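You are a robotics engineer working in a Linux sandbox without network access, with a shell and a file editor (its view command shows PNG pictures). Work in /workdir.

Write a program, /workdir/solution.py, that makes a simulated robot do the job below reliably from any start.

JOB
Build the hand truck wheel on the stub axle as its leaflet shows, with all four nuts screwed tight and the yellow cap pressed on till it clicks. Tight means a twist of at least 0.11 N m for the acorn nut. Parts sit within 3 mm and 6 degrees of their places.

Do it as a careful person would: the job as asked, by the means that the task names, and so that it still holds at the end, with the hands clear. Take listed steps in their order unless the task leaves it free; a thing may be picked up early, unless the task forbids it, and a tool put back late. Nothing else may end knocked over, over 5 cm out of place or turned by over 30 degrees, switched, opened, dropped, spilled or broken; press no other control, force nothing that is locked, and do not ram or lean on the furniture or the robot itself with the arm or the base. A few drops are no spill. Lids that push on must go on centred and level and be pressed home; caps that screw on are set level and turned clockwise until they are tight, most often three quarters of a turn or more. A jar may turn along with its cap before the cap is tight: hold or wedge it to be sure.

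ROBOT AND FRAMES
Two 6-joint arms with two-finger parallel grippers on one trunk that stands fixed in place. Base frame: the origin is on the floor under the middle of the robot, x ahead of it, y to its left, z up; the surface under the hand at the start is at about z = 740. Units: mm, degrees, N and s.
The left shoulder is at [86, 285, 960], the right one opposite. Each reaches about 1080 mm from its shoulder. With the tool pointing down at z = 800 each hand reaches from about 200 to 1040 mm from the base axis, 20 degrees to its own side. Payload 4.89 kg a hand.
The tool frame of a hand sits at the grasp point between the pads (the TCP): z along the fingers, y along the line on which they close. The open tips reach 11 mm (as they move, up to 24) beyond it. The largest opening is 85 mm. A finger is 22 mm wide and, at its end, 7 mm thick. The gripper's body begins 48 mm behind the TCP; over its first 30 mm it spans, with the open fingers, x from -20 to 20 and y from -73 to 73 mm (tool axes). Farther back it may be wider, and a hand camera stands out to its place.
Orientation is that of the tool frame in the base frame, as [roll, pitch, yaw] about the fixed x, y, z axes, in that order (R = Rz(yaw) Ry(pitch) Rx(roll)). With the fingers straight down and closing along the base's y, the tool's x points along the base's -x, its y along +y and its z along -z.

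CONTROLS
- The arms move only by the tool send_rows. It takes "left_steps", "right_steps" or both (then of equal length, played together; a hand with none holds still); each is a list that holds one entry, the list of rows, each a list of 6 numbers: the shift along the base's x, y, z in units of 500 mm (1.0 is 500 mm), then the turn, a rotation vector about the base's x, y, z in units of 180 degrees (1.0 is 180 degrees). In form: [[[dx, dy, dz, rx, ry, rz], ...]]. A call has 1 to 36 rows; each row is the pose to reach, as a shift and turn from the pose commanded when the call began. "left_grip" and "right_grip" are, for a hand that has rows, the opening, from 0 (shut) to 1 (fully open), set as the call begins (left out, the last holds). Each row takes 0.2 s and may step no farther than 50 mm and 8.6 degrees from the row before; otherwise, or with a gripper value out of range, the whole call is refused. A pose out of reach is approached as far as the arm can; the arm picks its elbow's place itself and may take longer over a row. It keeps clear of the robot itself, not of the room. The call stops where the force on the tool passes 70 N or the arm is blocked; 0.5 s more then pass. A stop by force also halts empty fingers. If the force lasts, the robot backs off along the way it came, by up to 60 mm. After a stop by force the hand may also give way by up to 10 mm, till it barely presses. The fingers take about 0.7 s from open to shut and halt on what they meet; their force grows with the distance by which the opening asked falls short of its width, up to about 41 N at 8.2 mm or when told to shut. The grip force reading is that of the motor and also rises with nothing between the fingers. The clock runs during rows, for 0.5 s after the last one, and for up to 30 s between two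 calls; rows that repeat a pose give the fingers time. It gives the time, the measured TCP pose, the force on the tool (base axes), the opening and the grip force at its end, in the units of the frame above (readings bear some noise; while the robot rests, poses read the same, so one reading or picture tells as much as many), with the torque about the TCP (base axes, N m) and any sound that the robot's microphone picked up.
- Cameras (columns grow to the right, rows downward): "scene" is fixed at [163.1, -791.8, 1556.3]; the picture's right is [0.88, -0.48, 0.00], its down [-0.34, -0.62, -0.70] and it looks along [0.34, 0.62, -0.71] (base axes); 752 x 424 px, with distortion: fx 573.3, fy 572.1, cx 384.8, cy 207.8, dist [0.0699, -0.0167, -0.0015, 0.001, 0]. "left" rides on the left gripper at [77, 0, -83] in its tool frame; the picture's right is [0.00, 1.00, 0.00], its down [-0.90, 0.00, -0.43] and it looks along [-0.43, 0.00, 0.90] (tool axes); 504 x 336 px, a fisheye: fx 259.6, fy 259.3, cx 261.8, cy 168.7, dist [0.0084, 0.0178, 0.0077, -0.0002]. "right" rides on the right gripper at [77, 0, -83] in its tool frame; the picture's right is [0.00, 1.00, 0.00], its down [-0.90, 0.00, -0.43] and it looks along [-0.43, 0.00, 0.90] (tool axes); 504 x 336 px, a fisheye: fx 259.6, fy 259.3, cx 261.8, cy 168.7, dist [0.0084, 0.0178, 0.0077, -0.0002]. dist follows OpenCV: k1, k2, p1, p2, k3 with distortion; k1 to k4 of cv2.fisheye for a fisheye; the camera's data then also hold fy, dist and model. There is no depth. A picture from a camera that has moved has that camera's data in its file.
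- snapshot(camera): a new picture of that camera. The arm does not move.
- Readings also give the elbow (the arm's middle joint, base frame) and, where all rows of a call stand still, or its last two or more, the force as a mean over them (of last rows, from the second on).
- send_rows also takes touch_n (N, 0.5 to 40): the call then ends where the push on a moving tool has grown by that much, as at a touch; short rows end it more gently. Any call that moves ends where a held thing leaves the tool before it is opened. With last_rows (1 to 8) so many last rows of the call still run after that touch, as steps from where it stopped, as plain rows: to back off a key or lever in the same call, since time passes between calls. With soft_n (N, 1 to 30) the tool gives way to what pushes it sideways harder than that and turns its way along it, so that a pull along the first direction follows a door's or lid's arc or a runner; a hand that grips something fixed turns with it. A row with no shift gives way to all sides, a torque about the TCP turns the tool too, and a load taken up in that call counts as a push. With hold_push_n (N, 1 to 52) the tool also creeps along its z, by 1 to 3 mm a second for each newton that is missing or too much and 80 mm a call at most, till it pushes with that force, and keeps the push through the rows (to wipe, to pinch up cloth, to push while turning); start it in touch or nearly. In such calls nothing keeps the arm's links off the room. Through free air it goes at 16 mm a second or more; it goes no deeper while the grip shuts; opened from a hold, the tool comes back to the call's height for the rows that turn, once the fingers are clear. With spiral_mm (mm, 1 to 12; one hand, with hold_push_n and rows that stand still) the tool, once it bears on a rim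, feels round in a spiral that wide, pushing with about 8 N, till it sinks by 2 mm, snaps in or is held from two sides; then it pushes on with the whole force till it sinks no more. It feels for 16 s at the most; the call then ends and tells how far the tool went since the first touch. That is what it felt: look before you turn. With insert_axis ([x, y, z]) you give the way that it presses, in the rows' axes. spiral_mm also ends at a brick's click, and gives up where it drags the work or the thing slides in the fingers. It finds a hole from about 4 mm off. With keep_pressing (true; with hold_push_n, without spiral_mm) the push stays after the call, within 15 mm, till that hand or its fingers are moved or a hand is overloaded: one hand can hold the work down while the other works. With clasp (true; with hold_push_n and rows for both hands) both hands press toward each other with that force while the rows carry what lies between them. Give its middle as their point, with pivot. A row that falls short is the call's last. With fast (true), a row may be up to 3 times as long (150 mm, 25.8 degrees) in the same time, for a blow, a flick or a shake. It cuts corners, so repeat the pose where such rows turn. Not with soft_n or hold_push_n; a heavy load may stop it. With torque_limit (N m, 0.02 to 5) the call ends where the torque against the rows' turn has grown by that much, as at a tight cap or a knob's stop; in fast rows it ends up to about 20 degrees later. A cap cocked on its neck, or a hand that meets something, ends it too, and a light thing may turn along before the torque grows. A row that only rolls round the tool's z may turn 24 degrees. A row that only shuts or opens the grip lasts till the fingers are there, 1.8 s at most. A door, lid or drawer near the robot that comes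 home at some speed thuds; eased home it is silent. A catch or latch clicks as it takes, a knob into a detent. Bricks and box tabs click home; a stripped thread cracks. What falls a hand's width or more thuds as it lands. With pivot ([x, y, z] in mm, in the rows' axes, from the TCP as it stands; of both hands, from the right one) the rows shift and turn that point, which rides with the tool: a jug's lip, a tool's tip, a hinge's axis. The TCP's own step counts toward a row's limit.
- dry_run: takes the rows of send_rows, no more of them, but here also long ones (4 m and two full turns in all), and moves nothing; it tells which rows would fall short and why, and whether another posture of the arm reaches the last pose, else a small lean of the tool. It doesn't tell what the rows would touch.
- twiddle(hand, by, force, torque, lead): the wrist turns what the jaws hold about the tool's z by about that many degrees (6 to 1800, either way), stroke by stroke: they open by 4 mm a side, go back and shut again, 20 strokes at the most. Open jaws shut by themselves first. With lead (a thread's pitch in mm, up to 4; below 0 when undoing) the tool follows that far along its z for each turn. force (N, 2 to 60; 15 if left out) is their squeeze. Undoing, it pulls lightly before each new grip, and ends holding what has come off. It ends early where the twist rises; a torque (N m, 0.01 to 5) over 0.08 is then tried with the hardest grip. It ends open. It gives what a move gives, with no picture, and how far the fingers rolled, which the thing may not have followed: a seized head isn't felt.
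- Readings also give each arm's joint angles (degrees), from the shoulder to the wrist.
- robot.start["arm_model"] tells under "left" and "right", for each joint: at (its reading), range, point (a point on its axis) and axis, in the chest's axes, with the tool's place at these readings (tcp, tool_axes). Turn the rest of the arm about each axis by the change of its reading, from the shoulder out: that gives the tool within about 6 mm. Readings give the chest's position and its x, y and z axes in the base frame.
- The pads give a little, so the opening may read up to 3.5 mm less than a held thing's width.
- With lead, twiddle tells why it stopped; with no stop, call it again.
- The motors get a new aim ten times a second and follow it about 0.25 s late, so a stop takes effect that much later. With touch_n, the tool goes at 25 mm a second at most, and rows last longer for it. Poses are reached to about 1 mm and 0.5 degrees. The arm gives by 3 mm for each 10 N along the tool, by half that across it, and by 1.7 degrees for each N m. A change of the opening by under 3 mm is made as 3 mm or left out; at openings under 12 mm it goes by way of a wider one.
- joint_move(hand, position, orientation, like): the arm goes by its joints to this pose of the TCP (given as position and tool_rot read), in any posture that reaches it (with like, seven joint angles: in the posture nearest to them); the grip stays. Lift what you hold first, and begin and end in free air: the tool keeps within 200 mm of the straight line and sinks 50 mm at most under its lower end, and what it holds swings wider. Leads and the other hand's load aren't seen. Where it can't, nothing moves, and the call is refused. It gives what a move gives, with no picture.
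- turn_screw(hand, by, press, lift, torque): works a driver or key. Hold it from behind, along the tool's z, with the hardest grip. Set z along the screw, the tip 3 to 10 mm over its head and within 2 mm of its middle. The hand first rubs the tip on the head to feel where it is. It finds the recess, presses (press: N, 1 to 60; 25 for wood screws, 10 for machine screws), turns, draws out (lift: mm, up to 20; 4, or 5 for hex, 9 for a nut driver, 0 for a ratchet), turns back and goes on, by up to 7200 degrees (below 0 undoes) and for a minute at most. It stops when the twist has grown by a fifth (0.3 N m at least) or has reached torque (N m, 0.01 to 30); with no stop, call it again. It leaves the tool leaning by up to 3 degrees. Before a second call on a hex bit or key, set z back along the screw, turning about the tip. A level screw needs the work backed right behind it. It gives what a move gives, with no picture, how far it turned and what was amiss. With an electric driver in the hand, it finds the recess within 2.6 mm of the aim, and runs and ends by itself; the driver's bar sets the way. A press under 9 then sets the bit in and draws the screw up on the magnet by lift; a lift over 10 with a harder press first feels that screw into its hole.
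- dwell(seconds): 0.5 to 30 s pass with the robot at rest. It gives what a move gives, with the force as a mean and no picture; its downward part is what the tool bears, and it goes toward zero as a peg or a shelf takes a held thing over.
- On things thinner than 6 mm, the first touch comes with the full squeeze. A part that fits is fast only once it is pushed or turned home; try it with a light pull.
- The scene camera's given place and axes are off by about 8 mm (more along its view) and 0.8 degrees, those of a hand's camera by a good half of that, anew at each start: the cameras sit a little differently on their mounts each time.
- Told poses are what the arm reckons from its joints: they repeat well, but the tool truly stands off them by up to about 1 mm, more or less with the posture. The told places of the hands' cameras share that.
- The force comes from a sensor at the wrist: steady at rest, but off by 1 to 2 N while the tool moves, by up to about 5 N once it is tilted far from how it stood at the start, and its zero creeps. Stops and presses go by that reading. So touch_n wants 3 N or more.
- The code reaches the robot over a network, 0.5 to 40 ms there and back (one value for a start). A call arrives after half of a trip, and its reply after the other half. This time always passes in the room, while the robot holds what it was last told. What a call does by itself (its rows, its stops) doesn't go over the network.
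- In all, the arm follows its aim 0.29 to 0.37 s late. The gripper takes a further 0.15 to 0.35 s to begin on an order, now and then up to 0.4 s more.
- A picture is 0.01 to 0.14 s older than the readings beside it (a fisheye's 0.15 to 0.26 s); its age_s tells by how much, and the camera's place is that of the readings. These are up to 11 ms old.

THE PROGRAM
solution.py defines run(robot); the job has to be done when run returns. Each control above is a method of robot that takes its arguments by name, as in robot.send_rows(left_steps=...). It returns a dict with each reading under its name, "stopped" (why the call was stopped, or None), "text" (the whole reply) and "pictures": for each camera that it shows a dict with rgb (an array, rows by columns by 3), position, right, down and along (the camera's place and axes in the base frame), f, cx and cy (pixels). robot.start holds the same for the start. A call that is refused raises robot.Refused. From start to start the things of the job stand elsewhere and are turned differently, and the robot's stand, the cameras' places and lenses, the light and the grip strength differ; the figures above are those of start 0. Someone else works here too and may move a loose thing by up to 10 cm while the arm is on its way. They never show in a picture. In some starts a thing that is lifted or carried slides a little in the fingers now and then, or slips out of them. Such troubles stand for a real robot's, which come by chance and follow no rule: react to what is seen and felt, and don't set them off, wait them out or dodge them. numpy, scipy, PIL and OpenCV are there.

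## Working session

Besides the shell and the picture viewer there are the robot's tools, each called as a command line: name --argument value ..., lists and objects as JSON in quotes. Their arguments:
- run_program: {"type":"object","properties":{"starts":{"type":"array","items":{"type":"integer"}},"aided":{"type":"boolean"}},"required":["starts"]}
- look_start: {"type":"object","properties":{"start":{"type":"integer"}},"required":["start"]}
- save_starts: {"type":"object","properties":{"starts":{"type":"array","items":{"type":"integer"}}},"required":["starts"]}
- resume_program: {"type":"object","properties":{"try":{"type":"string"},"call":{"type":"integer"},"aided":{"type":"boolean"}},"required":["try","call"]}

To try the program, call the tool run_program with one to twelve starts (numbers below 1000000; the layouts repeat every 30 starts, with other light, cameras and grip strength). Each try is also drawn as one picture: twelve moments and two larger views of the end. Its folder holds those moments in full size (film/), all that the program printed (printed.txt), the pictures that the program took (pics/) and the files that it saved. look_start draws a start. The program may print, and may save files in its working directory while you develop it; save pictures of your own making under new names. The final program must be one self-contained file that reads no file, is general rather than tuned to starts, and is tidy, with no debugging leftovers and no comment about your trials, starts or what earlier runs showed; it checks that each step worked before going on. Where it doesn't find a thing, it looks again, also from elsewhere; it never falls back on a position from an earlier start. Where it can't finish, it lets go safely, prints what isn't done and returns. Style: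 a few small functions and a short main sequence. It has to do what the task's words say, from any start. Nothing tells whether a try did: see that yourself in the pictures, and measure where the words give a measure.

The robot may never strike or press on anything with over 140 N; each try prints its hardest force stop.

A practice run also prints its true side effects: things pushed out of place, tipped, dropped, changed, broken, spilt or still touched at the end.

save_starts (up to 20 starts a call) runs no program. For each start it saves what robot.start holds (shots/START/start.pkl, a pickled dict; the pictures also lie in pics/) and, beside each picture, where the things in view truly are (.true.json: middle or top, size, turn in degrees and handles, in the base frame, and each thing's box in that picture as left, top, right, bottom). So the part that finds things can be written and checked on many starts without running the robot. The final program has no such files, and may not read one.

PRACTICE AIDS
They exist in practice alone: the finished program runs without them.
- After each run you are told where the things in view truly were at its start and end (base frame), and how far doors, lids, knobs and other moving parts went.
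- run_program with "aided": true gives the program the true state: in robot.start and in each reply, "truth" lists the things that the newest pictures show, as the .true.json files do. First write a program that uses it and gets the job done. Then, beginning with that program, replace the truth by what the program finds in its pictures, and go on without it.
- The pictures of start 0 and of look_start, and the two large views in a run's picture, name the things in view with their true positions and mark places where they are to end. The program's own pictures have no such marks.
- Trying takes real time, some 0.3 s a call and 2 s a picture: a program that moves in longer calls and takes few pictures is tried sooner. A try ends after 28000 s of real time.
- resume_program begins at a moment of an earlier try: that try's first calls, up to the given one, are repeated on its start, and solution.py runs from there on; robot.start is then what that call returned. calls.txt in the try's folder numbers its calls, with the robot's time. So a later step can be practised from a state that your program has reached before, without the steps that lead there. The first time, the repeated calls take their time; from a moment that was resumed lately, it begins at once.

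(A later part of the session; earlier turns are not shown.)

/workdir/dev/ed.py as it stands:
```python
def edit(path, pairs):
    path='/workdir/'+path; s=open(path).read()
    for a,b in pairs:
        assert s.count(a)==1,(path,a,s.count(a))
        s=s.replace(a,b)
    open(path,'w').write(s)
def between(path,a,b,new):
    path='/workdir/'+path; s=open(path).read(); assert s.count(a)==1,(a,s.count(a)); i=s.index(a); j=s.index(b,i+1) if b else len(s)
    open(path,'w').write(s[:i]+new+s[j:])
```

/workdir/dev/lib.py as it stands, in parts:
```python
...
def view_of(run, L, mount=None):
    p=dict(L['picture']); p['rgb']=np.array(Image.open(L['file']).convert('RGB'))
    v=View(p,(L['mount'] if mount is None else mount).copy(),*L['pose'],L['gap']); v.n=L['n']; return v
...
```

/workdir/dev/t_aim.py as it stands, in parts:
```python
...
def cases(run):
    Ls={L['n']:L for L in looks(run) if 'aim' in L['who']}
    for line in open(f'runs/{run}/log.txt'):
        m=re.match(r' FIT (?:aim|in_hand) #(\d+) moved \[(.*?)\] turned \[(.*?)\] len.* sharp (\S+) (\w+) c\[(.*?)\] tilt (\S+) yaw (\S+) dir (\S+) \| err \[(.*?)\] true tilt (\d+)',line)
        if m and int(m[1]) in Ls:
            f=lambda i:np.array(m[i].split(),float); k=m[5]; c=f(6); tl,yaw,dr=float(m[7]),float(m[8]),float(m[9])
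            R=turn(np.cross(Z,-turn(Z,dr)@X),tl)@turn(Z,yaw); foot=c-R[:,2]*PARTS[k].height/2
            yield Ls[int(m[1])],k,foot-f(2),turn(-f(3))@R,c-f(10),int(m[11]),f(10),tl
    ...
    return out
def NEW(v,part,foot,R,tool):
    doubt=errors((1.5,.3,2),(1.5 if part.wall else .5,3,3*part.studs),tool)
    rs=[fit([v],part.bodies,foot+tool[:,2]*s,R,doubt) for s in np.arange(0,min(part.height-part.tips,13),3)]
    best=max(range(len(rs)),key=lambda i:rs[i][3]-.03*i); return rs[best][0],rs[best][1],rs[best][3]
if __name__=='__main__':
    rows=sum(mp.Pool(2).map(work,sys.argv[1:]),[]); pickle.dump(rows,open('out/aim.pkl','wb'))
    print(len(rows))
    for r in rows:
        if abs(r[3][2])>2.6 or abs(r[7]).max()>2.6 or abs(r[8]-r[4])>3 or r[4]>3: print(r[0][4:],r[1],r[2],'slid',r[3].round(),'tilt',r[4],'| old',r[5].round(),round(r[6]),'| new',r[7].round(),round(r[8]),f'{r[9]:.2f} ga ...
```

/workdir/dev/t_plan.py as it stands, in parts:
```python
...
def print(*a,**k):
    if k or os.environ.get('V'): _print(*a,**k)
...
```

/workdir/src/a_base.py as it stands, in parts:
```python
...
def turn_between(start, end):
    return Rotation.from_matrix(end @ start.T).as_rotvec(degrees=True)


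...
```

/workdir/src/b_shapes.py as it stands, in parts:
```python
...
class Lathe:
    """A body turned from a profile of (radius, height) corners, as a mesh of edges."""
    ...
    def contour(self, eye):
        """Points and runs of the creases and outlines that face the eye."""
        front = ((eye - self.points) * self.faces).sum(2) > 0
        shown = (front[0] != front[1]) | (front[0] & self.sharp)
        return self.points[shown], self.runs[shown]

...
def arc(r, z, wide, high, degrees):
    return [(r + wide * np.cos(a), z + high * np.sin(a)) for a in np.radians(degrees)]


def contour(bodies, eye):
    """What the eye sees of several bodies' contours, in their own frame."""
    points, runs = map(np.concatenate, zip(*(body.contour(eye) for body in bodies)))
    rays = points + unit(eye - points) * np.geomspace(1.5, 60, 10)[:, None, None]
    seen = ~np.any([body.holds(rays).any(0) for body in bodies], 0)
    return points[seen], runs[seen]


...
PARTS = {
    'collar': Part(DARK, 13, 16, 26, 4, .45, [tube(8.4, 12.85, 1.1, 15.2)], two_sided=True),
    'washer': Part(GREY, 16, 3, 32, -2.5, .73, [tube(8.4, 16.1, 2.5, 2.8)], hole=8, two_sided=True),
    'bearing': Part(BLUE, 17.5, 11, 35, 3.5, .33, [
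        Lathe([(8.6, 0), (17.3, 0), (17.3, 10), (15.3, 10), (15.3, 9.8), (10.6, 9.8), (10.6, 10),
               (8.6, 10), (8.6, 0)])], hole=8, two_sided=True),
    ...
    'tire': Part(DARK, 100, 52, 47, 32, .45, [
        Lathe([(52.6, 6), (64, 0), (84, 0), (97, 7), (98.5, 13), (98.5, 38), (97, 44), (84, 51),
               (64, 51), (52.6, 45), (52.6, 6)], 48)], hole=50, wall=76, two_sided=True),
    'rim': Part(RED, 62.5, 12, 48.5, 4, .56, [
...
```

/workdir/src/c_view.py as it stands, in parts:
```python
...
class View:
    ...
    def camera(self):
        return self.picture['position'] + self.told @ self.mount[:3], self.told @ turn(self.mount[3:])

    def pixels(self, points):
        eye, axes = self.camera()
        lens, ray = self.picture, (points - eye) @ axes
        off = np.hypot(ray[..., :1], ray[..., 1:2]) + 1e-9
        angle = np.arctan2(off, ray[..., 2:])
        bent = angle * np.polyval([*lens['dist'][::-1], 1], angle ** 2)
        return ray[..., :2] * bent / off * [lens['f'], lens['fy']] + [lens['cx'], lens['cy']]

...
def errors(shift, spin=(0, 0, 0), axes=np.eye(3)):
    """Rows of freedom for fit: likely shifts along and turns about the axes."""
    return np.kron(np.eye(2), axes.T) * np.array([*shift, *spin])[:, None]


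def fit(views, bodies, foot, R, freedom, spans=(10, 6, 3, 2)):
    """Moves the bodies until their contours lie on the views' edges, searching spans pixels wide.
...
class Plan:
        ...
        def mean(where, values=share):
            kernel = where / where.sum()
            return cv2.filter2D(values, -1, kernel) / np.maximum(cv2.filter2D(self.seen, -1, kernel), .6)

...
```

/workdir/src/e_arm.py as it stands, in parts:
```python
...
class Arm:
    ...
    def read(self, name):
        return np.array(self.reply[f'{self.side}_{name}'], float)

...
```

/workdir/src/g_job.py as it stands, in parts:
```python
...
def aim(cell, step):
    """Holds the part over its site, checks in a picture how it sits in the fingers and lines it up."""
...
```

```bash
cd /workdir; f=runs/020_start53/log.txt; n=$(grep -n -m1 "missed the nut" $f | cut -d: -f1); sed -n "$((n-14)),$((n+20))p" $f | cut -c1-230; f=runs/020_start37/log.txt; n=$(grep -n -m1 "no bearing" $f | cut -d: -f1); sed -n "$((n-16)),$((n+5))p" $f | grep -v travel | cut -c1-330;  f=runs/020_start47/log.txt; n=$(grep -n -m1 "no nut" $f | cut -d: -f1); sed -n "$((n-20)),$((n+8))p" $f | grep -v travel | cut -c1-330
```

```text
  516 t795 r mount.grip 1 {'grip': 22} p[539.5 -23.2 845.1] F[-1.1  0.4 -0.3] Tz-0.01 gap22.0 q[28, 28, 101, 131, 91, -72]   
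==== mount (Step(kind='nut', seat=69.5, entry=85, ledge=0.0, drive=7.5, stud=3),) call 516 t795 nut[893. 246.]0.78 collar[ 823. -240.]0.26 washer[ 737. -290.]0.88 collar[ 717. -236.]0.44 collar[ 715. -266.]0.36 cap[ 579. -262.]0.9
EXAMINE nut [893.33 245.94 751.  ] 0.78 for nut
  518 t799 r go.travel 16 {'fast': True} p[ 450.4 -519.5 1100. ] F[-0.7 -0.4 -0.4] Tz0.0 gap22.4 q[-34, -15, 109, 94, 90, -34]   
  520 t804 l go.travel 17 {'fast': True, 'grip': 85} p[893.3 269.3 816. ] F[ 0.4 -0.1  0.4] Tz-0.03 gap85.1 q[-4, 58, 53, 109, 70, -95]   
  522 t805 l look_at.spin 4  p[893.1 269.6 815.6] F[ 0.6 -0.1 -0.1] Tz-0.03 gap85.1 q[-4, 58, 53, 109, 70, -5]   
 MEASURE #523 merit 11.7 sharp 1.13 washer c[894.68 257.82 757.28] tilt 47.1 yaw -63.5 dir 117 | err [329.68 307.82 -13.72] true tilt 0 yaw -62.0
 MEASURE #523 merit 15.1 sharp 1.38 nut c[894.59 248.2  752.52] tilt 89.3 yaw 140.4 dir 19 | err [-0.41  3.2   5.52] true tilt 90 yaw -68.0
TAKE nut [894.59 248.2  752.38] aside=False
  525 t807 l go.travel 3  p[893.1 269.7 914.9] F[ 1.1  0.2 -0.4] Tz-0.06 gap85.1 q[-4, 53, 47, 98, 70, -5]   
  526 t810 l go.travel 10 {'fast': True, 'grip': 42} p[894.  251.4 797.7] F[ 0.1  0.  -0.1] Tz0.01 gap42.2 q[-2, 57, 58, 120, 76, -72]   
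  527 t812 l take.lower 7 {'touch_n': 6} p[893.8 251.5 772.4] F[0.4 0.1 0. ] Tz0.0 gap42.2 q[-2, 59, 59, 122, 76, -72]   
  528 t814 l take.grip 1 {'grip': 0} p[894.  251.8 774.8] F[0.  0.4 4.7] Tz-0.01 gap17.1 q[-2, 59, 59, 122, 76, -72]   
  529 t816 l take.grip 1 {'grip': 42} p[894.  251.9 774.9] F[ 0.4 -0.1 -0.1] Tz-0.01 gap42.2 q[-2, 59, 59, 122, 76, -72]   
!!! the fingers missed the nut
EXAMINE nut [783.33 -26.06 751.  ] 0.18 for nut
  531 t820 l go.travel 17 {'fast': True} p[ 449.5  519.7 1099.1] F[ 0.1 -0.2  0. ] Tz-0.02 gap42.2 q[-34, -15, 110, 94, 90, -34]   
  533 t825 r go.travel 18 {'fast': True, 'grip': 85} p[754.5   3.  863. ] F[-0.7  0.2 -1.1] Tz-0.01 gap85.1 q[28, 50, 63, 119, 109, 72]   
  535 t826 r look_at.spin 4  p[754.7   2.5 862.6] F[-1.4  0.2 -1. ] Tz0.02 gap85.1 q[28, 50, 63, 119, 109, -19]   
 MEASURE #536 merit 12.4 sharp 1.00 nut c[794.48 -47.32 751.65] tilt 180.0 yaw 154.7 dir -180 | err [201.48 -22.32 -69.35] true tilt 0 yaw -152.0
EXAMINE washer [ 737.33 -290.06  751.  ] 0.88 for nut
  538 t830 r go.travel 12 {'fast': True, 'grip': 85} p[ 737.6 -290.4  819.5] F[-1.  -0.5  0. ] Tz-0.01 gap85.1 q[0, 38, 88, 127, 90, 90]   
  540 t832 r look_at.spin 4  p[ 738.  -290.5  819.4] F[-1.  -0.1 -0.7] Tz-0.03 gap85.1 q[0, 38, 88, 126, 90, 0]   
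 MEASURE #541 merit 24.1 sharp 1.87 washer c[ 730.64 -292.75  754.93] tilt 0.0 yaw 0.1 dir -180 | err [ 0.64 -0.75 -0.07] true tilt 0 yaw -90.0
 MEASURE #541 merit 11.2 sharp 0.97 nut c[ 744.29 -300.82  745.63] tilt 89.5 yaw 149.8 dir 56 | err [ 207.29 -224.82  -75.37] true tilt 0 yaw 27.0
EXAMINE nut [894.59 248.2  752.38] 0.00 for nut
  543 t836 r go.travel 14 {'fast': True} p[ 450.  -520.2 1099.9] F[-0.3  0.9 -0.5] Tz0.0 gap85.1 q[-34, -15, 109, 94, 90, -34]   
  545 t841 l go.travel 17 {'fast': True, 'grip': 85} p[878.4 264.7 817.1] F[ 0.6 -0.6  0. ] Tz0.01 gap85.1 q[-3, 50, 72, 136, 75, -46]   
  547 t842 l look_at.spin 4  p[878.2 264.9 817. ] F[ 0.1 -0.2 -0.6] Tz0.0 gap85.1 q[-3, 50, 72, 136, 75, 44]   
 MEASURE #548 merit 12.3 sharp 1.19 washer c[900.88 245.3  752.39] tilt 94.9 yaw -16.1 dir -73 | err [335.88 295.3  -18.61] true tilt 0 yaw -62.0
 MEASURE #548 merit 16.1 sharp 1.54 nut c[895.24 245.27 749.51] tilt 92.2 yaw 4.4 dir 21 | err [-1.76  0.27  2.51] true tilt 90 yaw -67.0
 FIT recognise #548 moved [ 1.39 -0.48  0.  ] turned [-0.    0.   -0.12] len 441 sharp 1.31 nut c[896.61 244.8  747.5 ] tilt 90.0 yaw -69.5 dir 21 | err [-0.39 -0.2   0.5 ] true tilt 90 yaw -67.0
TAKE nut [896.61 244.8  747.5 ] aside=False
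  550 t844 l go.travel 3  p[878.4 265.4 916.1] F[ 0.5  0.1 -0.1] Tz-0.03 gap85.1 q[-3, 44, 68, 126, 75, 44]   
  551 t847 l go.travel 11 {'fast': True, 'grip': 34} p[895.1 247.8 793.2] F[ 0.7 -0.3  0.4] Tz-0.01 gap33.8 q[-1, 57, 59, 121, 76, -70]   
  183 t238 r slip_on.lower 14 {'touch_n': 7} p[ 615.2 -149.7  843.3] F[-0.6 -0.5  5.1] Tz0.0 gap21.2 q[14, 28, 102, 130, 90, 14]   
  184 t240 r mount.grip 1 {'grip': 32} p[ 615.1 -149.7  843.4] F[0.3 0.  0.3] Tz0.01 gap32.4 q[14, 28, 102, 130, 90, 14]   
 FIT match #188 moved [0.66 0.11 0.  ] turned [0.   0.   0.03] len 339 sharp 2.19 (array([ 616.56, -149.55,  773.  ]), np.float64(0.3), ([616.0, -150.0, 799.0], 0.0))
 WHEEL #188 True [ 616.56 -149.55  740.  ] yaw 0.3 ([616.0, -150.0, 799.0], 0.0)
 FIT is_on #188 moved [0.43 0.09 0.53] turned [-0.22  0.43  0.  ] len 273 sharp 1.26 sleeve c[ 616.41 -149.53  796.53] tilt 0.5 yaw 0.3 dir -153 | err [1.41 0.47 0.53] true tilt 0 yaw -117.0
==== mount (Step(kind='bearing', seat=68, entry=98, ledge=79, drive=0.0, stud=None),) call 188 t244 nut[431. -75.]1.00 cap[656.  75.]1.00 rim[ 676. -620.]0.93 tire[858. 290.]0.73 nut[482. 216.]0.96 nut[612. 198.]0.93 collar[852. 322.]0.57 collar[888. 286.]0.50 nut[656. 348.]0.26 collar[668. 334.]0.23 collar[892. 178.]0.20 nut[72
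!!! no bearing found
EXAMINE bearing [ 725.89 -443.67  751.  ] 0.79 for bearing
  214 t273 r look_at.spin 4  p[ 725.7 -443.6  828.4] F[0.2 0.  0.2] Tz0.0 gap85.2 q[-14, 35, 93, 128, 90, -14]   
 MEASURE #215 merit 37.6 sharp 2.01 bearing c[ 726.06 -443.66  744.88] tilt 0.0 yaw -0.2 dir -180 | err [ 1.06  0.34 -0.12] true tilt 0 yaw 166.0
 FIT recognise #215 moved [-0.2   0.09  0.  ] turned [ 0.    0.   -0.12] len 1505 sharp 1.98 bearing c[ 725.86 -443.57  745.5 ] tilt 0.0 yaw -0.3 dir -180 | err [0.86 0.43 0.5 ] true tilt 0 yaw 166.0
  497 t811 r tighten.spin 1  p[692.6 -69.4 844.6] F[5.3 3.  0.1] Tz0.18 gap13.3 q[18, 40, 81, 121, 90, -73]   
  498 t812 r tighten.spin 1  p[691.6 -69.9 844.5] F[ 2.1  0.  -0.7] Tz0.0 gap13.3 q[18, 40, 81, 121, 90, -75]   
SCREWED 2182.1129846706367
  499 t813 r mount.straighten 4  p[689.  -72.5 844.7] F[ 2.8  2.5 -0.5] Tz0.08 gap13.3 q[18, 39, 82, 122, 90, -80]   
  500 t814 r mount.grip 1 {'grip': 22} p[688.3 -73.2 844.4] F[-0.6  0.8 -0.2] Tz-0.06 gap22.2 q[18, 39, 82, 122, 90, -80]   
==== mount (Step(kind='nut', seat=69.5, entry=85, ledge=0.0, drive=7.5, stud=3),) call 500 t814 cap[1017. -402.]0.96 washer[ 883. -336.]0.87 collar[789. -16.]0.33
EXAMINE washer [ 882.85 -336.23  751.  ] 0.87 for nut
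  505 t820 r look_at.spin 4  p[ 883.  -336.2  819.8] F[-0.4  0.8 -0.1] Tz-0.04 gap85.0 q[-4, 56, 55, 111, 90, -94]   
 MEASURE #506 merit 25.7 sharp 2.00 washer c[ 878.36 -335.58  756.05] tilt 0.0 yaw 0.0 dir -180 | err [-0.64 -0.58  1.05] true tilt 0 yaw -89.0
 MEASURE #506 merit 12.6 sharp 1.21 nut c[ 877.43 -337.75  745.94] tilt 87.8 yaw -76.4 dir 17 | err [196.43 -36.75  -6.06] true tilt 0 yaw -148.0
!!! no nut found
EXAMINE nut [ 680.85 -302.23  751.  ] 0.43 for nut
  532 t852 r look_at.spin 4  p[ 680.6 -302.7  819.4] F[-0.6  0.5  0.2] Tz-0.02 gap85.0 q[-2, 32, 100, 131, 90, 89]   
 MEASURE #533 merit 13.4 sharp 1.23 nut c[ 679.92 -300.63  751.26] tilt 0.0 yaw 2.8 dir -180 | err [-1.08  0.37 -0.74] true tilt 0 yaw -148.0
 FIT recognise #533 moved [0.01 0.11 0.  ] turned [0.   0.   0.18] len 389 sharp 1.23 nut c[ 679.93 -300.52  751.5 ] tilt 0.0 yaw 3.0 dir -180 | err [-1.07  0.48 -0.5 ] true tilt 0 yaw -148.0
TAKE nut [ 679.93 -300.52  751.5 ] aside=False
  536 t857 r take.lower 7 {'touch_n': 6} p[ 680.3 -300.5  767. ] F[-0.6  0.8 -0.2] Tz-0.02 gap32.4 q[-1, 37, 101, 138, 90, 56]   
```

```bash
cd /workdir; grep -h "FIT aim.* tire" runs/0{16,18,19,20}_*/log.txt | cut -c1-220; for s in 48 49; do f=runs/020_start$s/log.txt; n=$(grep -n -m1 "TAKE tire" $f | cut -d: -f1); sed -n "$((n)),$((n+20))p" $f | cut -c1-200; done
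```

```text
 FIT aim #183 moved [-1.44  0.02  1.22] turned [ 0.46  1.11 -0.01] len 1017 sharp 1.64 tire c[ 565.03 -100.43  879.12] tilt 0.8 yaw 179.6 dir 169 | err [0.03 0.57 1.12] true tilt 0 yaw -93.0
 FIT aim #217 moved [ 1.19 -1.68  0.47] turned [-1.39  0.72 -0.  ] len 961 sharp 1.50 tire c[616.77 -51.63 879.9 ] tilt 1.5 yaw -90.2 dir -122 | err [ 0.77 -0.63 -0.1 ] true tilt 0 yaw 128.0
 FIT aim #150 moved [-0.32 -0.75  0.94] turned [ 0.28 -1.24  0.01] len 1070 sharp 1.53 tire c[ 715.57 -202.68  879.3 ] tilt 1.2 yaw 90.0 dir 14 | err [-0.43 -2.68  0.3 ] true tilt 0 yaw -51.0
 FIT aim #179 moved [-0.21 -0.61 -0.18] turned [-0.59 -0.72  0.  ] len 1067 sharp 1.23 tire c[ 565.12 -151.76  878.02] tilt 0.8 yaw 90.1 dir -58 | err [ 0.12 -0.76  0.02] true tilt 2 yaw 71.0
 FIT aim #253 moved [-1.14  1.9   0.84] turned [ 1.26 -0.7  -0.01] len 962 sharp 1.56 tire c[ 613.29 -198.18  879.5 ] tilt 1.3 yaw 89.5 dir 63 | err [-0.71  0.82  0.5 ] true tilt 0 yaw 129.0
 FIT aim #174 moved [-0.57  1.11  0.36] turned [ 1.04 -1.04  0.  ] len 1064 sharp 1.63 tire c[ 615.06 -148.44  878.99] tilt 1.3 yaw 89.9 dir 48 | err [0.06 0.56 0.99] true tilt 0 yaw 53.0
 FIT aim #208 moved [-0.56 -1.55  0.22] turned [ 0.69  1.14 -0.  ] len 908 sharp 1.79 tire c[564.26  -2.31 878.62] tilt 1.4 yaw -179.7 dir 164 | err [-0.74 -1.31  0.62] true tilt 0 yaw 83.0
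 FIT aim #141 moved [-0.94  1.25  0.37] turned [ 1.22 -0.88  0.  ] len 893 sharp 1.46 tire c[664.31 -99.95 879.83] tilt 1.4 yaw 90.0 dir 55 | err [-0.69 -0.95  0.83] true tilt 0 yaw -128.0
 FIT aim #153 moved [-2.2   0.29  0.86] turned [ 1.14 -0.74  0.01] len 1012 sharp 1.64 tire c[ 612.22 -150.08  879.45] tilt 1.3 yaw 90.3 dir 71 | err [-0.78 -1.08  1.45] true tilt 0 yaw 167.0
 FIT aim #163 moved [0.01 0.44 0.31] turned [ 0.77 -1.04 -0.01] len 1087 sharp 1.62 tire c[ 565.3  -199.37  878.61] tilt 1.3 yaw 89.7 dir 55 | err [0.3  0.63 0.61] true tilt 1 yaw 79.0
 FIT aim #294 moved [ 1.35 -0.33 -1.11] turned [-1.07  0.71 -0.  ] len 1125 sharp 1.42 tire c[ 567.32 -197.81  877.39] tilt 1.1 yaw -90.1 dir -111 | err [ 0.32  2.19 -0.61] true tilt 1 yaw -177.0
 FIT aim #231 moved [-1.78  0.48  0.31] turned [ 0.82 -1.07  0.01] len 1162 sharp 1.50 tire c[ 612.35 -149.71  879.5 ] tilt 1.3 yaw 86.1 dir 34 | err [-0.65  0.29  0.5 ] true tilt 0 yaw -59.0
 FIT aim #258 moved [-0.38  1.46  0.77] turned [ 0.99 -1.12 -0.  ] len 1060 sharp 1.62 tire c[ 615.22 -148.34  879.29] tilt 1.4 yaw 90.3 dir 50 | err [0.22 0.66 0.29] true tilt 0 yaw 54.0
 FIT aim #234 moved [-0.58  2.25  0.6 ] turned [ 0.76 -0.97 -0.01] len 931 sharp 1.56 tire c[ 564.33 -147.03  878.59] tilt 1.0 yaw 89.6 dir 49 | err [0.33 0.97 0.59] true tilt 0 yaw 98.0
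 FIT aim #236 moved [-0.31 -0.16  0.01] turned [ 0.91 -1.63  0.01] len 1204 sharp 1.56 tire c[564.06  -0.13 878.27] tilt 1.5 yaw 90.3 dir 33 | err [-0.94 -0.13  0.27] true tilt 1 yaw -71.0
 FIT aim #344 moved [-0.75  1.31  1.45] turned [ 1.28 -0.89 -0.  ] len 1017 sharp 1.81 tire c[ 564.94 -147.27  881.14] tilt 1.6 yaw 90.3 dir 55 | err [-0.06  0.73  1.14] true tilt 0 yaw 169.0
 FIT aim #214 moved [-1.71  1.01  0.48] turned [ 1.29 -0.52 -0.  ] len 956 sharp 1.51 tire c[ 562.96 -149.58  878.41] tilt 1.3 yaw 90.0 dir 76 | err [-1.04  0.42  1.41] true tilt 0 yaw -178.0
 FIT aim #207 moved [ 0.26 -0.43 -0.35] turned [-0.68  0.74 -0.  ] len 1086 sharp 1.58 tire c[716.74 -99.89 878.21] tilt 1.1 yaw -90.4 dir -126 | err [0.74 0.11 0.21] true tilt 0 yaw -4.0
 FIT aim #188 moved [-0.81 -1.09 -3.67] turned [ 0.59 -2.05  0.02] len 1064 sharp 1.13 tire c[ 661.57 -149.82  874.99] tilt 1.8 yaw 89.8 dir 26 | err [-0.43  0.18  5.99] true tilt 3 yaw -116.0
 FIT aim #223 moved [ 1.79 -1.91 -0.92] turned [-5.13  1.59  0.01] len 1022 sharp 1.29 tire c[ 568.16 -148.82  878.23] tilt 5.3 yaw -90.1 dir -106 | err [1.16 1.18 7.23] true tilt 2 yaw -147.0
 FIT aim #306 moved [ 0.96 -0.45  0.47] turned [-0.75  0.94 -0.  ] len 977 sharp 1.74 tire c[ 566.69 -149.41  879.3 ] tilt 1.1 yaw -90.3 dir -134 | err [0.69 0.59 0.3 ] true tilt 0 yaw -137.0
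 FIT aim #333 moved [0.9  0.39 3.13] turned [-0.57  0.75 -0.  ] len 936 sharp 1.40 tire c[ 566.04 -149.4   881.93] tilt 1.0 yaw -90.3 dir -138 | err [ 0.04 -0.4   4.93] true tilt 4 yaw -138.0
 FIT aim #360 moved [ 0.51  2.16 -0.58] turned [-0.65 -2.31 -0.  ] len 991 sharp 1.66 tire c[ 565.1  -147.    878.32] tilt 2.9 yaw -0.1 dir -11 | err [0.1  2.   0.32] true tilt 2 yaw 132.0
 FIT aim #404 moved [ 0.27  0.89 -0.23] turned [-0.46  1.29  0.  ] len 932 sharp 1.05 tire c[ 566.19 -148.2   877.71] tilt 1.3 yaw 0.1 dir -169 | err [-0.81 -0.2  -0.29] true tilt 5 yaw 100.0
 FIT aim #431 moved [1.03 0.16 1.09] turned [-0.06  0.42  0.  ] len 921 sharp 1.63 tire c[ 566.52 -149.22  880.  ] tilt 0.4 yaw -90.3 dir 161 | err [0.52 0.78 1.  ] true tilt 2 yaw 112.0
 FIT aim #290 moved [-1.48  0.77  0.2 ] turned [ 0.8  -1.03  0.01] len 1144 sharp 1.51 tire c[662.1  -47.64 878.33] tilt 0.9 yaw 90.3 dir 53 | err [-0.9   1.36  0.33] true tilt 1 yaw -8.0
 FIT aim #411 moved [ 0.12  0.62 -0.18] turned [ 0.35 -0.95  0.  ] len 1107 sharp 1.44 tire c[665.99   0.43 877.55] tilt 0.8 yaw 89.9 dir 12 | err [ 0.99 -0.57  0.55] true tilt 1 yaw 20.0
 FIT aim #216 moved [-1.3   0.13  0.72] turned [ 1.36 -0.6   0.  ] len 927 sharp 1.60 tire c[663.18  -1.47 879.84] tilt 1.3 yaw 90.2 dir 57 | err [-0.82 -1.47  0.84] true tilt 0 yaw 42.0
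 FIT aim #190 moved [-0.83 -1.83  0.21] turned [1.06 0.74 0.02] len 1172 sharp 1.73 tire c[564.91 -53.11 879.4 ] tilt 1.3 yaw -180.0 dir 125 | err [-0.09 -1.11  0.4 ] true tilt 0 yaw -170.0
TAKE tire [663.7   84.27 766.  ] aside=False
  183 t236 r go.travel 7 {'fast': True, 'grip': 72} p[664.6   8.2 818.3] F[-0.2  0.2 -0.4] Tz0.03 gap72.8 q[25, 44, 78, 121, 90, -156]   
  184 t238 r take.lower 7 {'touch_n': 6} p[664.1   8.  793.2] F[-0.2  0.3 -0.2] Tz0.02 gap72.8 q[25, 46, 78, 124, 90, -156]   
  185 t241 r take.grip 1 {'grip': 0} p[664.2   8.7 793.6] F[-1.7 -1.2  2.8] Tz-0.06 gap47.3 q[25, 46, 78, 124, 90, -156]   
  187 t245 r go.travel 17  p[ 587.5 -148.3  906.8] F[ 0.   0.1 -4. ] Tz0.01 gap46.0 q[14, 20, 102, 122, 90, -76]   
 FIT aim #188 moved [-0.81 -1.09 -3.67] turned [ 0.59 -2.05  0.02] len 1064 sharp 1.13 tire c[ 661.57 -149.82  874.99] tilt 1.8 yaw 89.8 dir 26 | err [-0.43  0.18  5.99] true tilt 3 yaw -116.0
  189 t246 r mount.aim 1  p[ 589.8 -146.5  913.1] F[-0.7  0.2 -4.3] Tz-0.01 gap46.0 q[14, 21, 100, 119, 90, -75]   
  190 t251 r slip_on.lower 23 {'touch_n': 7} p[ 589.7 -146.7  832.5] F[-0.2  0.  -3.4] Tz0.0 gap45.1 q[14, 27, 105, 131, 90, -75] stopped in row 23 (right hand): the force on the tool changed by as mu
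  191 t253 r mount.grip 1 {'grip': 56} p[ 590.  -146.7  832.5] F[ 0.   0.  -0.5] Tz0.0 gap56.1 q[14, 27, 105, 131, 90, -75]   
  193 t254 r go.travel 1  p[ 589.9 -146.8  867.3] F[-0.4  0.5 -0.5] Tz0.01 gap56.1 q[14, 24, 103, 126, 90, -75]   
  194 t256 r go.travel 7 {'fast': True, 'grip': 85} p[ 662.8 -148.6  936.2] F[-0.3 -0.2 -0.5] Tz0.02 gap84.7 q[13, 26, 88, 115, 90, -77]   
 FIT match #195 moved [-0.39  0.5   0.  ] turned [ 0.    0.   -0.02] len 223 sharp 2.13 (array([ 663.16, -148.12,  773.  ]), np.float64(-1.0), ([665.0, -150.0, 799.0], 89.0))
 WHEEL #195 True [ 663.16 -148.12  740.  ] yaw -1.0 ([665.0, -150.0, 799.0], -1.0)
 FIT is_on #195 moved [-1.07 -0.29  0.06] turned [ 0.63 -0.65  0.  ] len 1180 sharp 2.38 tire c[ 661.8  -148.7   795.05] tilt 0.9 yaw -1.0 dir 44 | err [-1.2   0.3   0.05] true tilt 0 yaw -116.0
==== mount (Step(kind='rim', seat=67, entry=85, ledge=0.0, drive=0.0, stud=None),) call 195 t256 rim[ 564. -375.]0.89 cap[ 912. -455.]0.95 nut[832. -21.]0.86 nut[910.  99.]0.85 nut[822. 121.]0.82 nut[
EXAMINE rim [ 563.55 -374.62  751.  ] 0.89 for rim
  197 t259 r go.travel 10 {'fast': True, 'grip': 85} p[ 563.7 -374.5  869.3] F[-0.2  0.2 -0.2] Tz0.02 gap84.7 q[-10, 13, 119, 132, 90, -10]   
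  199 t261 r look_at.spin 4  p[ 563.7 -374.2  869.2] F[-0.2 -0.1 -0.2] Tz0.02 gap84.7 q[-10, 13, 119, 132, 90, -100]   
 MEASURE #200 merit 23.4 sharp 0.96 hub c[ 563.82 -373.49  772.75] tilt 0.0 yaw -5.2 dir -180 | err [-101.18 -223.49  -26.25] true tilt 0 yaw -1.0
 MEASURE #200 merit 50.0 sharp 1.95 rim c[ 563.44 -373.47  746.32] tilt 0.0 yaw 51.0 dir -180 | err [-1.56  0.53  0.32] true tilt 0 yaw -130.0
 FIT recognise #200 moved [0.05 0.05 0.  ] turned [0. 0. 0.] len 3303 sharp 1.95 rim c[ 563.49 -373.41  746.  ] tilt 0.0 yaw 51.0 dir -180 | err [-1.51  0.59  0.  ] true tilt 0 yaw -130.0
TAKE tire [421.11  46.15 766.  ] aside=False
  218 t274 r go.travel 7 {'fast': True, 'grip': 72} p[497.   44.7 818.5] F[0.2 0.  0.5] Tz-0.02 gap71.9 q[35, 32, 99, 131, 90, 126]   
  219 t276 r take.lower 7 {'touch_n': 6} p[497.3  45.1 793.2] F[ 0.2 -0.2  0.5] Tz0.0 gap71.9 q[35, 35, 99, 134, 90, 126]   
  220 t278 r take.grip 1 {'grip': 0} p[496.8  45.  793.3] F[-0.7 -0.1  1.8] Tz0.07 gap44.3 q[35, 35, 100, 134, 90, 125]   
  222 t281 r go.travel 15  p[ 641.6 -149.5  906.7] F[-0.2  0.4 -3.8] Tz-0.01 gap44.0 q[13, 26, 94, 120, 90, 103]   
 FIT aim #223 moved [ 1.79 -1.91 -0.92] turned [-5.13  1.59  0.01] len 1022 sharp 1.29 tire c[ 568.16 -148.82  878.23] tilt 5.3 yaw -90.1 dir -106 | err [1.16 1.18 7.23] true tilt 2 yaw -147.0
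  224 t282 r mount.aim 1  p[ 637.8 -153.3  909.3] F[ 0.6 -0.1 -3.4] Tz0.01 gap44.0 q[11, 24, 97, 124, 85, 101]   
  225 t286 r slip_on.lower 22 {'touch_n': 7} p[ 638.  -153.1  846. ] F[-0.7 -0.6 -5.2] Tz0.02 gap44.0 q[11, 29, 101, 132, 85, 101] stopped in row 18 (right hand): the force on the tool changed by as m
  226 t293 r mount.slip_on 1 {'hold_push_n': 10, 'spiral_mm': 4} p[ 643.3 -152.   833.1] F[ 0.5  0.2 -1.3] Tz-0.02 gap44.0 q[10, 33, 94, 121, 84, 100] stopped in row 1 (right hand): it sank and bears 
   SPIRAL ['chest position: [0.2, 0.2, 959.9]', 'chest axes: [[1.0, 0.0, 0.0], [0.0, 1.0, 0.0], [0.0, 0.0, 1.0]]', 'stopped in row 1 (right hand): it sank and bears again, or is held from two sides; t
!!! the tire does not go on
  228 t298 r go.travel 20  p[ 753.  -551.9  810.9] F[ 0.9 -0.3 -3.6] Tz0.03 gap44.0 q[-24, 40, 86, 125, 85, 66]   
  229 t298 r let_go.lower 5 {'touch_n': 4} p[ 752.7 -552.5  810.9] F[ 0.4  0.1 -6.7] Tz-0.02 gap44.0 q[-24, 40, 86, 125, 85, 66] stopped in row 2 (right hand): the force on the tool changed by as much
  230 t300 r let_go.grip 1 {'grip': 61} p[ 752.6 -551.6  811.5] F[ 0.6 -0.2  0.4] Tz0.0 gap61.7 q[-24, 40, 86, 125, 85, 66]   
EXAMINE tire [ 679.9  -548.92  781.02] 1.00 for tire
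  232 t301 r go.travel 1  p[ 752.1 -551.6  852. ] F[ 0.2 -0.5  0.3] Tz-0.01 gap61.7 q[-24, 37, 84, 121, 85, 66]   
  233 t304 r go.travel 7 {'fast': True, 'grip': 85} p[ 680.  -549.1  933.1] F[ 0.6 -0.2  0.3] Tz-0.01 gap85.2 q[-24, 23, 93, 116, 90, 21]   
  235 t305 r look_at.spin 4  p[ 680.  -549.2  933. ] F[ 0.5 -0.1  0.7] Tz-0.04 gap85.2 q[-24, 23, 93, 117, 90, 111]   
 MEASURE #236 merit 40.2 sharp 1.99 tire c[ 679.75 -546.95  772.96] tilt 3.0 yaw 0.6 dir 52 | err [-0.25  2.05 -0.04] true tilt 4 yaw -147.0
TAKE tire [ 680.58 -545.89  773.  ] aside=False
  238 t309 r go.travel 7 {'fast': True, 'grip': 72} p[ 747.2 -583.4  825.4] F[ 0.3 -0.5  0.7] Tz0.01 gap72.5 q[-24, 39, 85, 124, 90, 95]   
```

```bash
cd /workdir; cat > dev/t_tire.py <<'E'
exec(open('/workdir/dev/t_aim.py').read().split("if __name__")[0])
ims=[]
for run,n in (('020_start44',None),('020_start48',188),('020_start49',223),('020_start53',None)):
    for L,k,foot0,R0,true,ttilt,err,tl in cases(run):
        if k=='tire' and (n is None or L['n']==n):
            v=view_of(run,L); im=v.picture['rgb'].copy(); im=np.uint8(255*(im/255.)**.5)
            im=cv2.resize(im,None,fx=1.5,fy=1.5,interpolation=cv2.INTER_CUBIC)
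            foot=true-26*R0[:,2]; eye,_=v.camera(); P,_=contour(PARTS[k].bodies,(eye-foot)@R0)
            for q in v.pixels(P@R0.T+foot): cv2.circle(im,tuple(int(round(a*1.5)) for a in q),1,(0,255,0),-1)
            ims.append(im); break
Image.fromarray(np.vstack([np.hstack(ims[:2]),np.hstack(ims[2:])])).save('out/tire.png')
E
python3 dev/t_tire.py
```

```text
(no output)
```

View /workdir/out/tire.png

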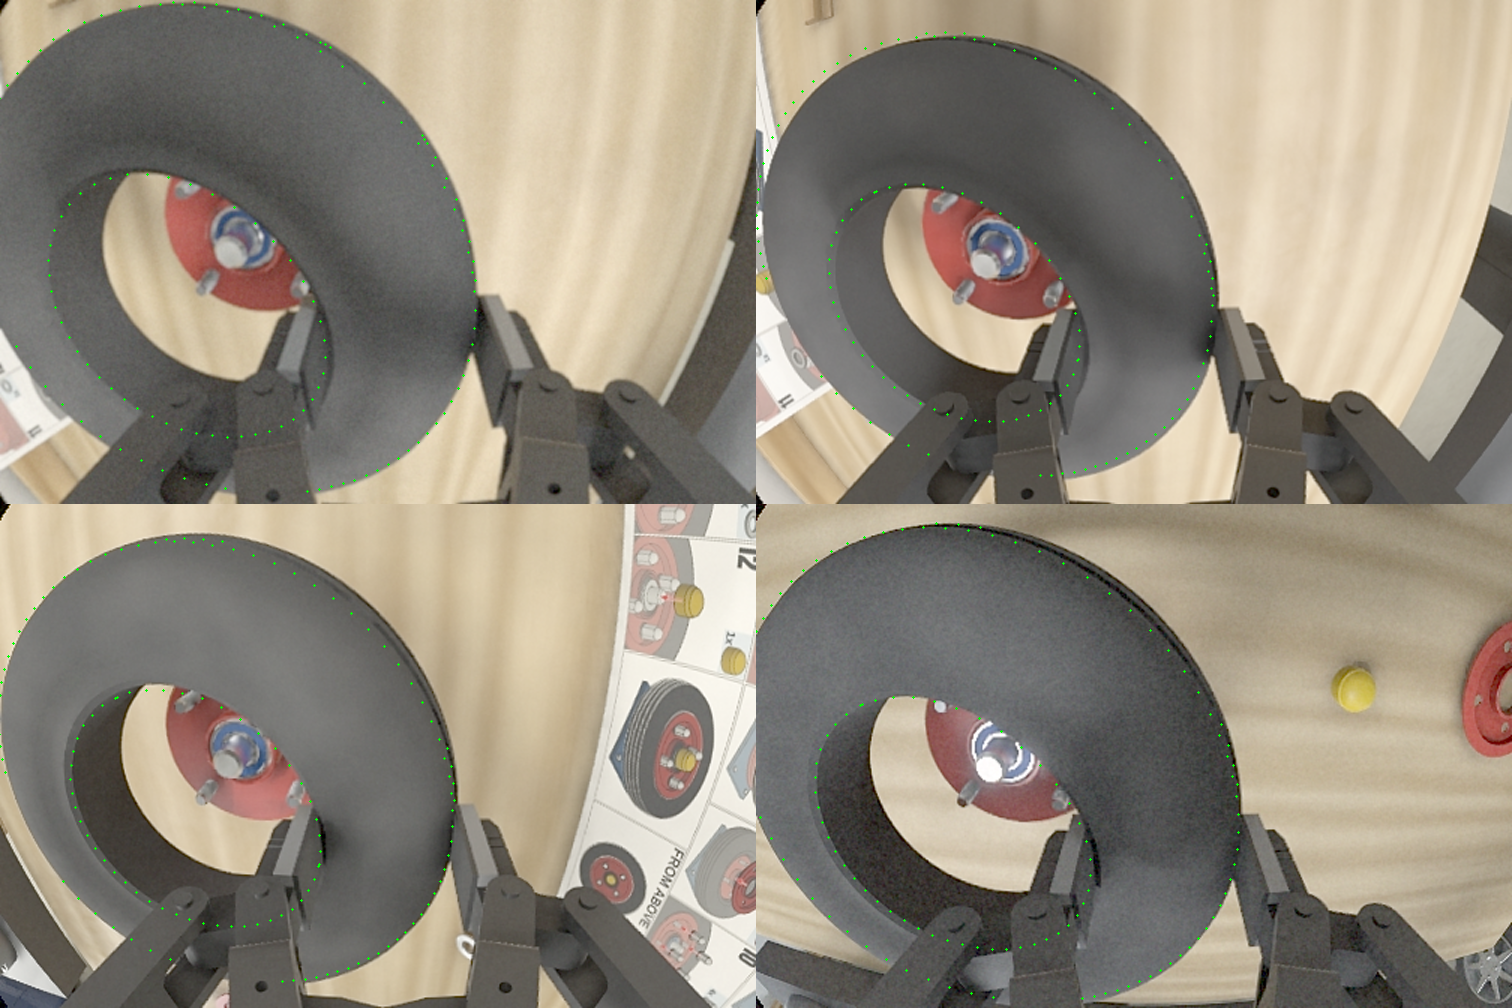

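```bash
cd /workdir; cat > dev/t_tire2.py <<'E'
exec(open('/workdir/dev/t_aim.py').read().split("if __name__")[0])
runs=[r[5:] for r in sorted(glob.glob('runs/020_*'))]+['018_start54','018_start59','019_start30']
C=[]
for run in runs:
    for L,k,foot0,R0,true,ttilt,err,tl in cases(run):
        if k=='tire': C.append((run,view_of(run,L),L,foot0,R0,true,ttilt))
def body(p):
    r0,zb,ro,rt,zs,rs=p
    top=[(ro,26+zs*.45),(ro-2.5,26+zs),((ro+rt)/2+1.5,26+(zs+25.5)/2+1.3),(rt,51.5),(rs,51.5),(r0,26+zb)]
    bot=[(r,52-z) for r,z in top[::-1]]
    return [Lathe(bot[1:]+top+bot[:2],48)]
def ev(b,verbose=False):
    S=[]
    for run,v,L,foot0,R0,true,ttilt in C:
        if ttilt>0 and not verbose: continue
        foot,R,ln,sh=fit([v],b,true-26*R0[:,2],R0,errors((1,1,1),(2,2,0),L['pose'][1]),(6,3,2))
        e=(foot+26*R[:,2]-true)@L['pose'][1]; S.append((sh,*e,*(turn_between(R0,R)@L['pose'][1])[:2]))
        if verbose: print(run,ttilt,np.array(S[-1]))
    return np.mean(S,0)
if __name__=='__main__':
    print('old',ev(PARTS['tire'].bodies))
    print('wrap',ev([Lathe([(64, 0), (84, 0), (97, 7), (98.5, 13), (98.5, 38), (97, 44), (84, 51),(64, 51), (52.6, 45), (52.6, 6),(64,0)], 48)]))
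    p=np.array([52.6,19,99.5,84,16,64.]); best=ev(body(p)); print(p,best)
    cost=lambda s:-s[0]+.1*np.hypot(s[4],s[5])+.03*np.linalg.norm(s[1:4]-[0,0,-.5])
    for st in (2,1,.5):
        for i in range(6):
            for sg in (1,-1):
                while True:
                    q=p.copy(); q[i]+=sg*st*(.4 if i in(0,2) else 1); s=ev(body(q))
                    if cost(s)<cost(best): p,best=q,s
                    else: break
        print(p,best)
    print(body(p)[0].profile.round(1).tolist()); ev(body(p),True)
E
time python3 dev/t_tire2.py
```

```text
Traceback (most recent call last):
  File "/workdir/dev/t_tire2.py", line 5, in <module>
    for L,k,foot0,R0,true,ttilt,err,tl in cases(run):
                                          ~~~~~^^^^^
  File "<string>", line 4, in cases
  File "<string>", line 41, in looks
  File "<string>", line 6, in ld
FileNotFoundError: [Errno 2] No such file or directory: '/workdir/runs/019_start30/looks.pkl'

real	0m0.986s
user	0m1.019s
sys	0m0.132s
```

```bash
cd /workdir; sed -i "s/,'019_start30'//" dev/t_tire2.py; time python3 dev/t_tire2.py
```

```text
old [ 1.64 -0.16  0.85 -1.05  0.59 -1.09]
wrap [ 1.49 -0.17  0.51 -1.25  1.49 -1.19]
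[52.6 19.  99.5 84.  16.  64. ] [ 1.83 -0.11 -0.04 -0.76  0.66 -0.59]
[ 54.2  19.  101.1  82.   16.   62. ] [ 2.36 -1.61 -1.15  0.36  0.44 -0.15]
[ 54.6  19.  100.7  84.   16.   62. ] [ 2.37 -1.41 -0.76 -0.13  0.09  0.25]
[ 54.4  19.  100.7  83.   16.   62. ] [ 2.39 -1.37 -0.78 -0.15  0.21  0.1 ]
[[62.0, 0.5], [83.0, 0.5], [93.4, 4.0], [98.2, 10.0], [100.7, 18.8], [100.7, 33.2], [98.2, 42.0], [93.4, 48.0], [83.0, 51.5], [62.0, 51.5], [54.4, 45.0], [54.4, 7.0], [62.0, 0.5]]
020_start37 0 [ 2.46 -1.82 -1.47  0.12  0.3  -0.05]
020_start43 0 [ 2.38 -2.32 -1.81  0.01  0.3   0.13]
020_start44 1 [ 2.1  -1.04 -0.81 -0.37  0.09 -0.04]
020_start45 0 [ 2.6  -1.9  -1.31 -0.35  0.43  0.07]
020_start46 0 [ 2.18 -1.55 -0.32 -0.3   0.26  0.24]
020_start47 0 [ 2.19 -1.34 -0.62 -0.11  0.12  0.07]
020_start48 3 [ 2.4  -2.75  0.57  0.21 -2.24  0.5 ]
020_start49 2 [ 2.48 -0.01 -0.27 -0.11 -1.7  -0.14]
020_start49 0 [ 2.63 -0.75 -0.55  0.08  0.58  0.4 ]
020_start49 4 [ 2.54 -0.89 -1.   -0.28 -0.88  3.61]
020_start49 2 [ 2.39 -1.42  0.88  0.2  -0.06 -0.87]
020_start49 5 [ 2.53 -1.5   0.25 -0.09  0.35  4.82]
020_start49 2 [ 2.57 -0.48 -0.8   0.2   0.45  1.54]
020_start50 1 [ 2.11 -2.54 -0.32 -0.09  0.09  0.1 ]
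020_start51 1 [ 1.9  -0.66 -2.29 -0.23  0.14  0.45]
020_start52 0 [ 2.52  0.23 -0.3  -0.15  0.08 -0.01]
020_start53 0 [ 2.54 -1.33 -0.2  -0.4  -0.2   0.12]
018_start54 1 [ 1.86  0.65 -0.73  0.27  0.3  -0.01]
018_start59 0 [ 2.   -1.54 -0.46 -0.25 -0.   -0.04]
real	0m4.994s
user	0m5.070s
sys	0m0.094s
```

```bash
cd /workdir; cat > dev/t_tire3.py <<'E'
exec(open('/workdir/dev/t_tire2.py').read().split("if __name__=='__main__':\n    print('old")[0])
def body(p):
    r0,zb,ro,rc,zc,rs,h=p
    prof=[(r0,26+zb),(r0,26-zb),(rs,26-h),*arc(rc,26-zc,ro-rc,h-zc,range(-90,1,30)),*arc(rc,26+zc,ro-rc,h-zc,range(0,91,30)),(rs,26+h)]
    return [Lathe(prof[2:]+prof[:3],48)]
from scipy.optimize import minimize
cost=lambda s:-s[0]+.1*np.hypot(s[4],s[5])+.12*np.linalg.norm(s[1:4]-[0,0,-.3])
p=np.array([53.5,19,100,82,8,62,26.]); print(ev(body(p)))
r=minimize(lambda p:cost(ev(body(p))),p,method='Nelder-Mead',options=dict(maxfev=500,initial_simplex=np.vstack([p,p+np.diag([.7,2,.7,3,3,3,-1])])))
print(r.x,ev(body(r.x)))
for p in ([53.5,19,100,82,8,62,26.],[54,19,100,82,7,62,26.],[53,20,100,80,6,62,26.],[54,19,100,78,4,64,26.],r.x.round()): print(p,ev(body(p)))
E
time python3 dev/t_tire3.py
```

```text
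[ 2.03 -0.83 -0.47 -0.08  0.45 -0.23]
[53.36 17.6  99.94 83.58  6.4  64.25 25.29] [ 2.58 -0.72 -0.26 -0.61  0.03  0.16]
[53.5, 19, 100, 82, 8, 62, 26.0] [ 2.03 -0.83 -0.47 -0.08  0.45 -0.23]
[54, 19, 100, 82, 7, 62, 26.0] [ 2.15 -0.88 -0.41 -0.52  0.16  0.04]
[53, 20, 100, 80, 6, 62, 26.0] [ 1.99 -0.4  -0.32 -1.27  1.4  -1.15]
[54, 19, 100, 78, 4, 64, 26.0] [ 2.16 -0.44 -0.12 -1.81  0.04  0.07]
[ 53.  18. 100.  84.   6.  64.  25.] [ 2.34 -0.55 -0.34 -0.54  0.31 -0.16]
real	0m22.947s
user	0m23.025s
sys	0m0.083s
```

```bash
cd /workdir; cp -r src src_v2; python3 - <<'E'
import sys; sys.path.insert(0,'dev')
from ed import *
edit('src/b_shapes.py',[("""        Lathe([(52.6, 6), (64, 0), (84, 0), (97, 7), (98.5, 13), (98.5, 38), (97, 44), (84, 51),
               (64, 51), (52.6, 45), (52.6, 6)], 48)], hole=50, wall=76, two_sided=True),""",
"""        Lathe([(64, .7), *arc(83.6, 19.6, 16.4, 18.9, range(-90, 1, 30)),
               *arc(83.6, 32.4, 16.4, 18.9, range(0, 91, 30)), (64, 51.3), (53.4, 43.6), (53.4, 8.4), (64, .7)], 48)],
        hole=50, wall=76, two_sided=True),""")])
between('dev/t_aim.py','def NEW','',"""def NEW(v,part,foot,R,tool):
    doubt=errors((1,.3,1.5),(.5+bool(part.wall),2,3*part.studs),tool)
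    rs=[fit([v],part.bodies,foot+tool[:,2]*s,R,doubt) for s in np.arange(0,min(part.height-part.tips,13),4)]
    best=max(range(len(rs)),key=lambda i:rs[i][3]-.05*i); return rs[best][0],rs[best][1],rs[best][3]
if __name__=='__main__':
    rows=sum(mp.Pool(2).map(work,sys.argv[1:]),[]); pickle.dump(rows,open('out/aim.pkl','wb'))
    print(len(rows))
    for r in rows:
        if abs(r[3][2])>2.6 or abs(r[7]).max()>2.6 or abs(r[8]-r[4])>3 or r[4]>3: print(r[0][4:],r[1],r[2],'slid',r[3].round(),'tilt',r[4],'| old',r[5].round(),round(r[6]),'| new',r[7].round(),round(r[8]),f'{r[9]:.2f} gap',r[10])
    for k in PARTS:
        a=np.array([[*r[7],r[8]-r[4],r[9]] for r in rows if r[2]==k]); print(k,len(a),a.mean(0),a.std(0),a[:,4].min().round(2))
""")
E
time python3 dev/t_aim.py $(cd runs; ls -d 020_* 018_*)
```

```text
197
start59 212 bearing slid [-0. -1. -3.] tilt 0 | old [-1.  1.  1.] 1 | new [-1.  1.  1.] 1 2.00 gap 33.6
start59 851 cap slid [ 1. -1. -9.] tilt 179 | old [-0.  1.  8.] 0 | new [-0.  0.  8.] 0 2.10 gap 28.8
start43 129 bearing slid [-0. -1. -0.] tilt 180 | old [1. 1. 0.] 1 | new [1. 1. 0.] 1 2.13 gap 34.4
start43 287 nut slid [-0.  2. -2.] tilt 0 | old [ 1. -0.  3.] 2 | new [ 1. -0.  3.] 1 2.01 gap 12.8
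start48 169 bearing slid [ 3. -1. -0.] tilt 0 | old [-3.  1.  1.] 2 | new [-3.  1.  1.] 2 2.17 gap 34.3
start48 188 tire slid [ -1.  -2. -10.] tilt 3 | old [-0.  0.  6.] 2 | new [-0.  2. -0.] 3 2.45 gap 46.0
start49 223 tire slid [ 1. -1. -8.] tilt 2 | old [1. 1. 7.] 5 | new [-0.  1.  0.] 2 2.54 gap 44.0
start49 333 tire slid [ 1.  1. -2.] tilt 4 | old [ 0. -0.  5.] 1 | new [-1. -0.  1.] 4 2.71 gap 47.1
start49 404 tire slid [2. 1. 0.] tilt 5 | old [-1. -0. -0.] 1 | new [1. 1. 0.] 5 2.54 gap 45.9
start50 706 cap slid [-1. -1. -0.] tilt 0 | old [0. 1. 2.] 1 | new [0. 2. 3.] 1 2.12 gap 27.9
start52 660 cap slid [0. 0. 3.] tilt 0 | old [-2. -1.  0.] 1 | new [-1. -1.  1.] 0 2.35 gap 27.5
start53 93 washer slid [-1.  1. -1.] tilt 4 | old [ 1. -0.  1.] 1 | new [ 1. -1.  2.] 1 1.53 gap 29.6
collar 17 [-0.21  0.67  0.89  0.3   1.52] [0.57 0.59 0.4  0.37 0.28] 1.09
washer 27 [0.02 0.47 0.42 0.09 1.9 ] [0.56 0.74 0.6  1.35 0.32] 1.49
bearing 28 [ 0.04  0.74  0.21 -5.34  1.97] [ 0.88  0.81  0.46 33.43  0.15] 1.69
hub 14 [-0.08  0.26  0.82  0.47  1.65] [0.68 0.71 0.27 0.29 0.14] 1.42
sleeve 14 [0.04 0.39 0.65 0.42 1.78] [0.74 0.75 1.06 0.66 0.17] 1.6
tire 19 [0.22 0.66 0.37 0.   2.4 ] [0.69 0.82 0.29 0.35 0.28] 1.91
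rim 13 [0.07 0.47 0.89 0.38 1.8 ] [0.55 0.61 0.3  0.26 0.16] 1.59
nut 52 [0.04 0.53 0.51 0.97 1.72] [0.67 0.68 0.92 0.77 0.19] 1.29
cap 13 [ -0.09   0.42   2.37 -13.31   2.26] [ 0.58  0.71  1.6  47.71  0.17] 1.96
real	0m8.126s
user	0m15.566s
sys	0m0.214s
```

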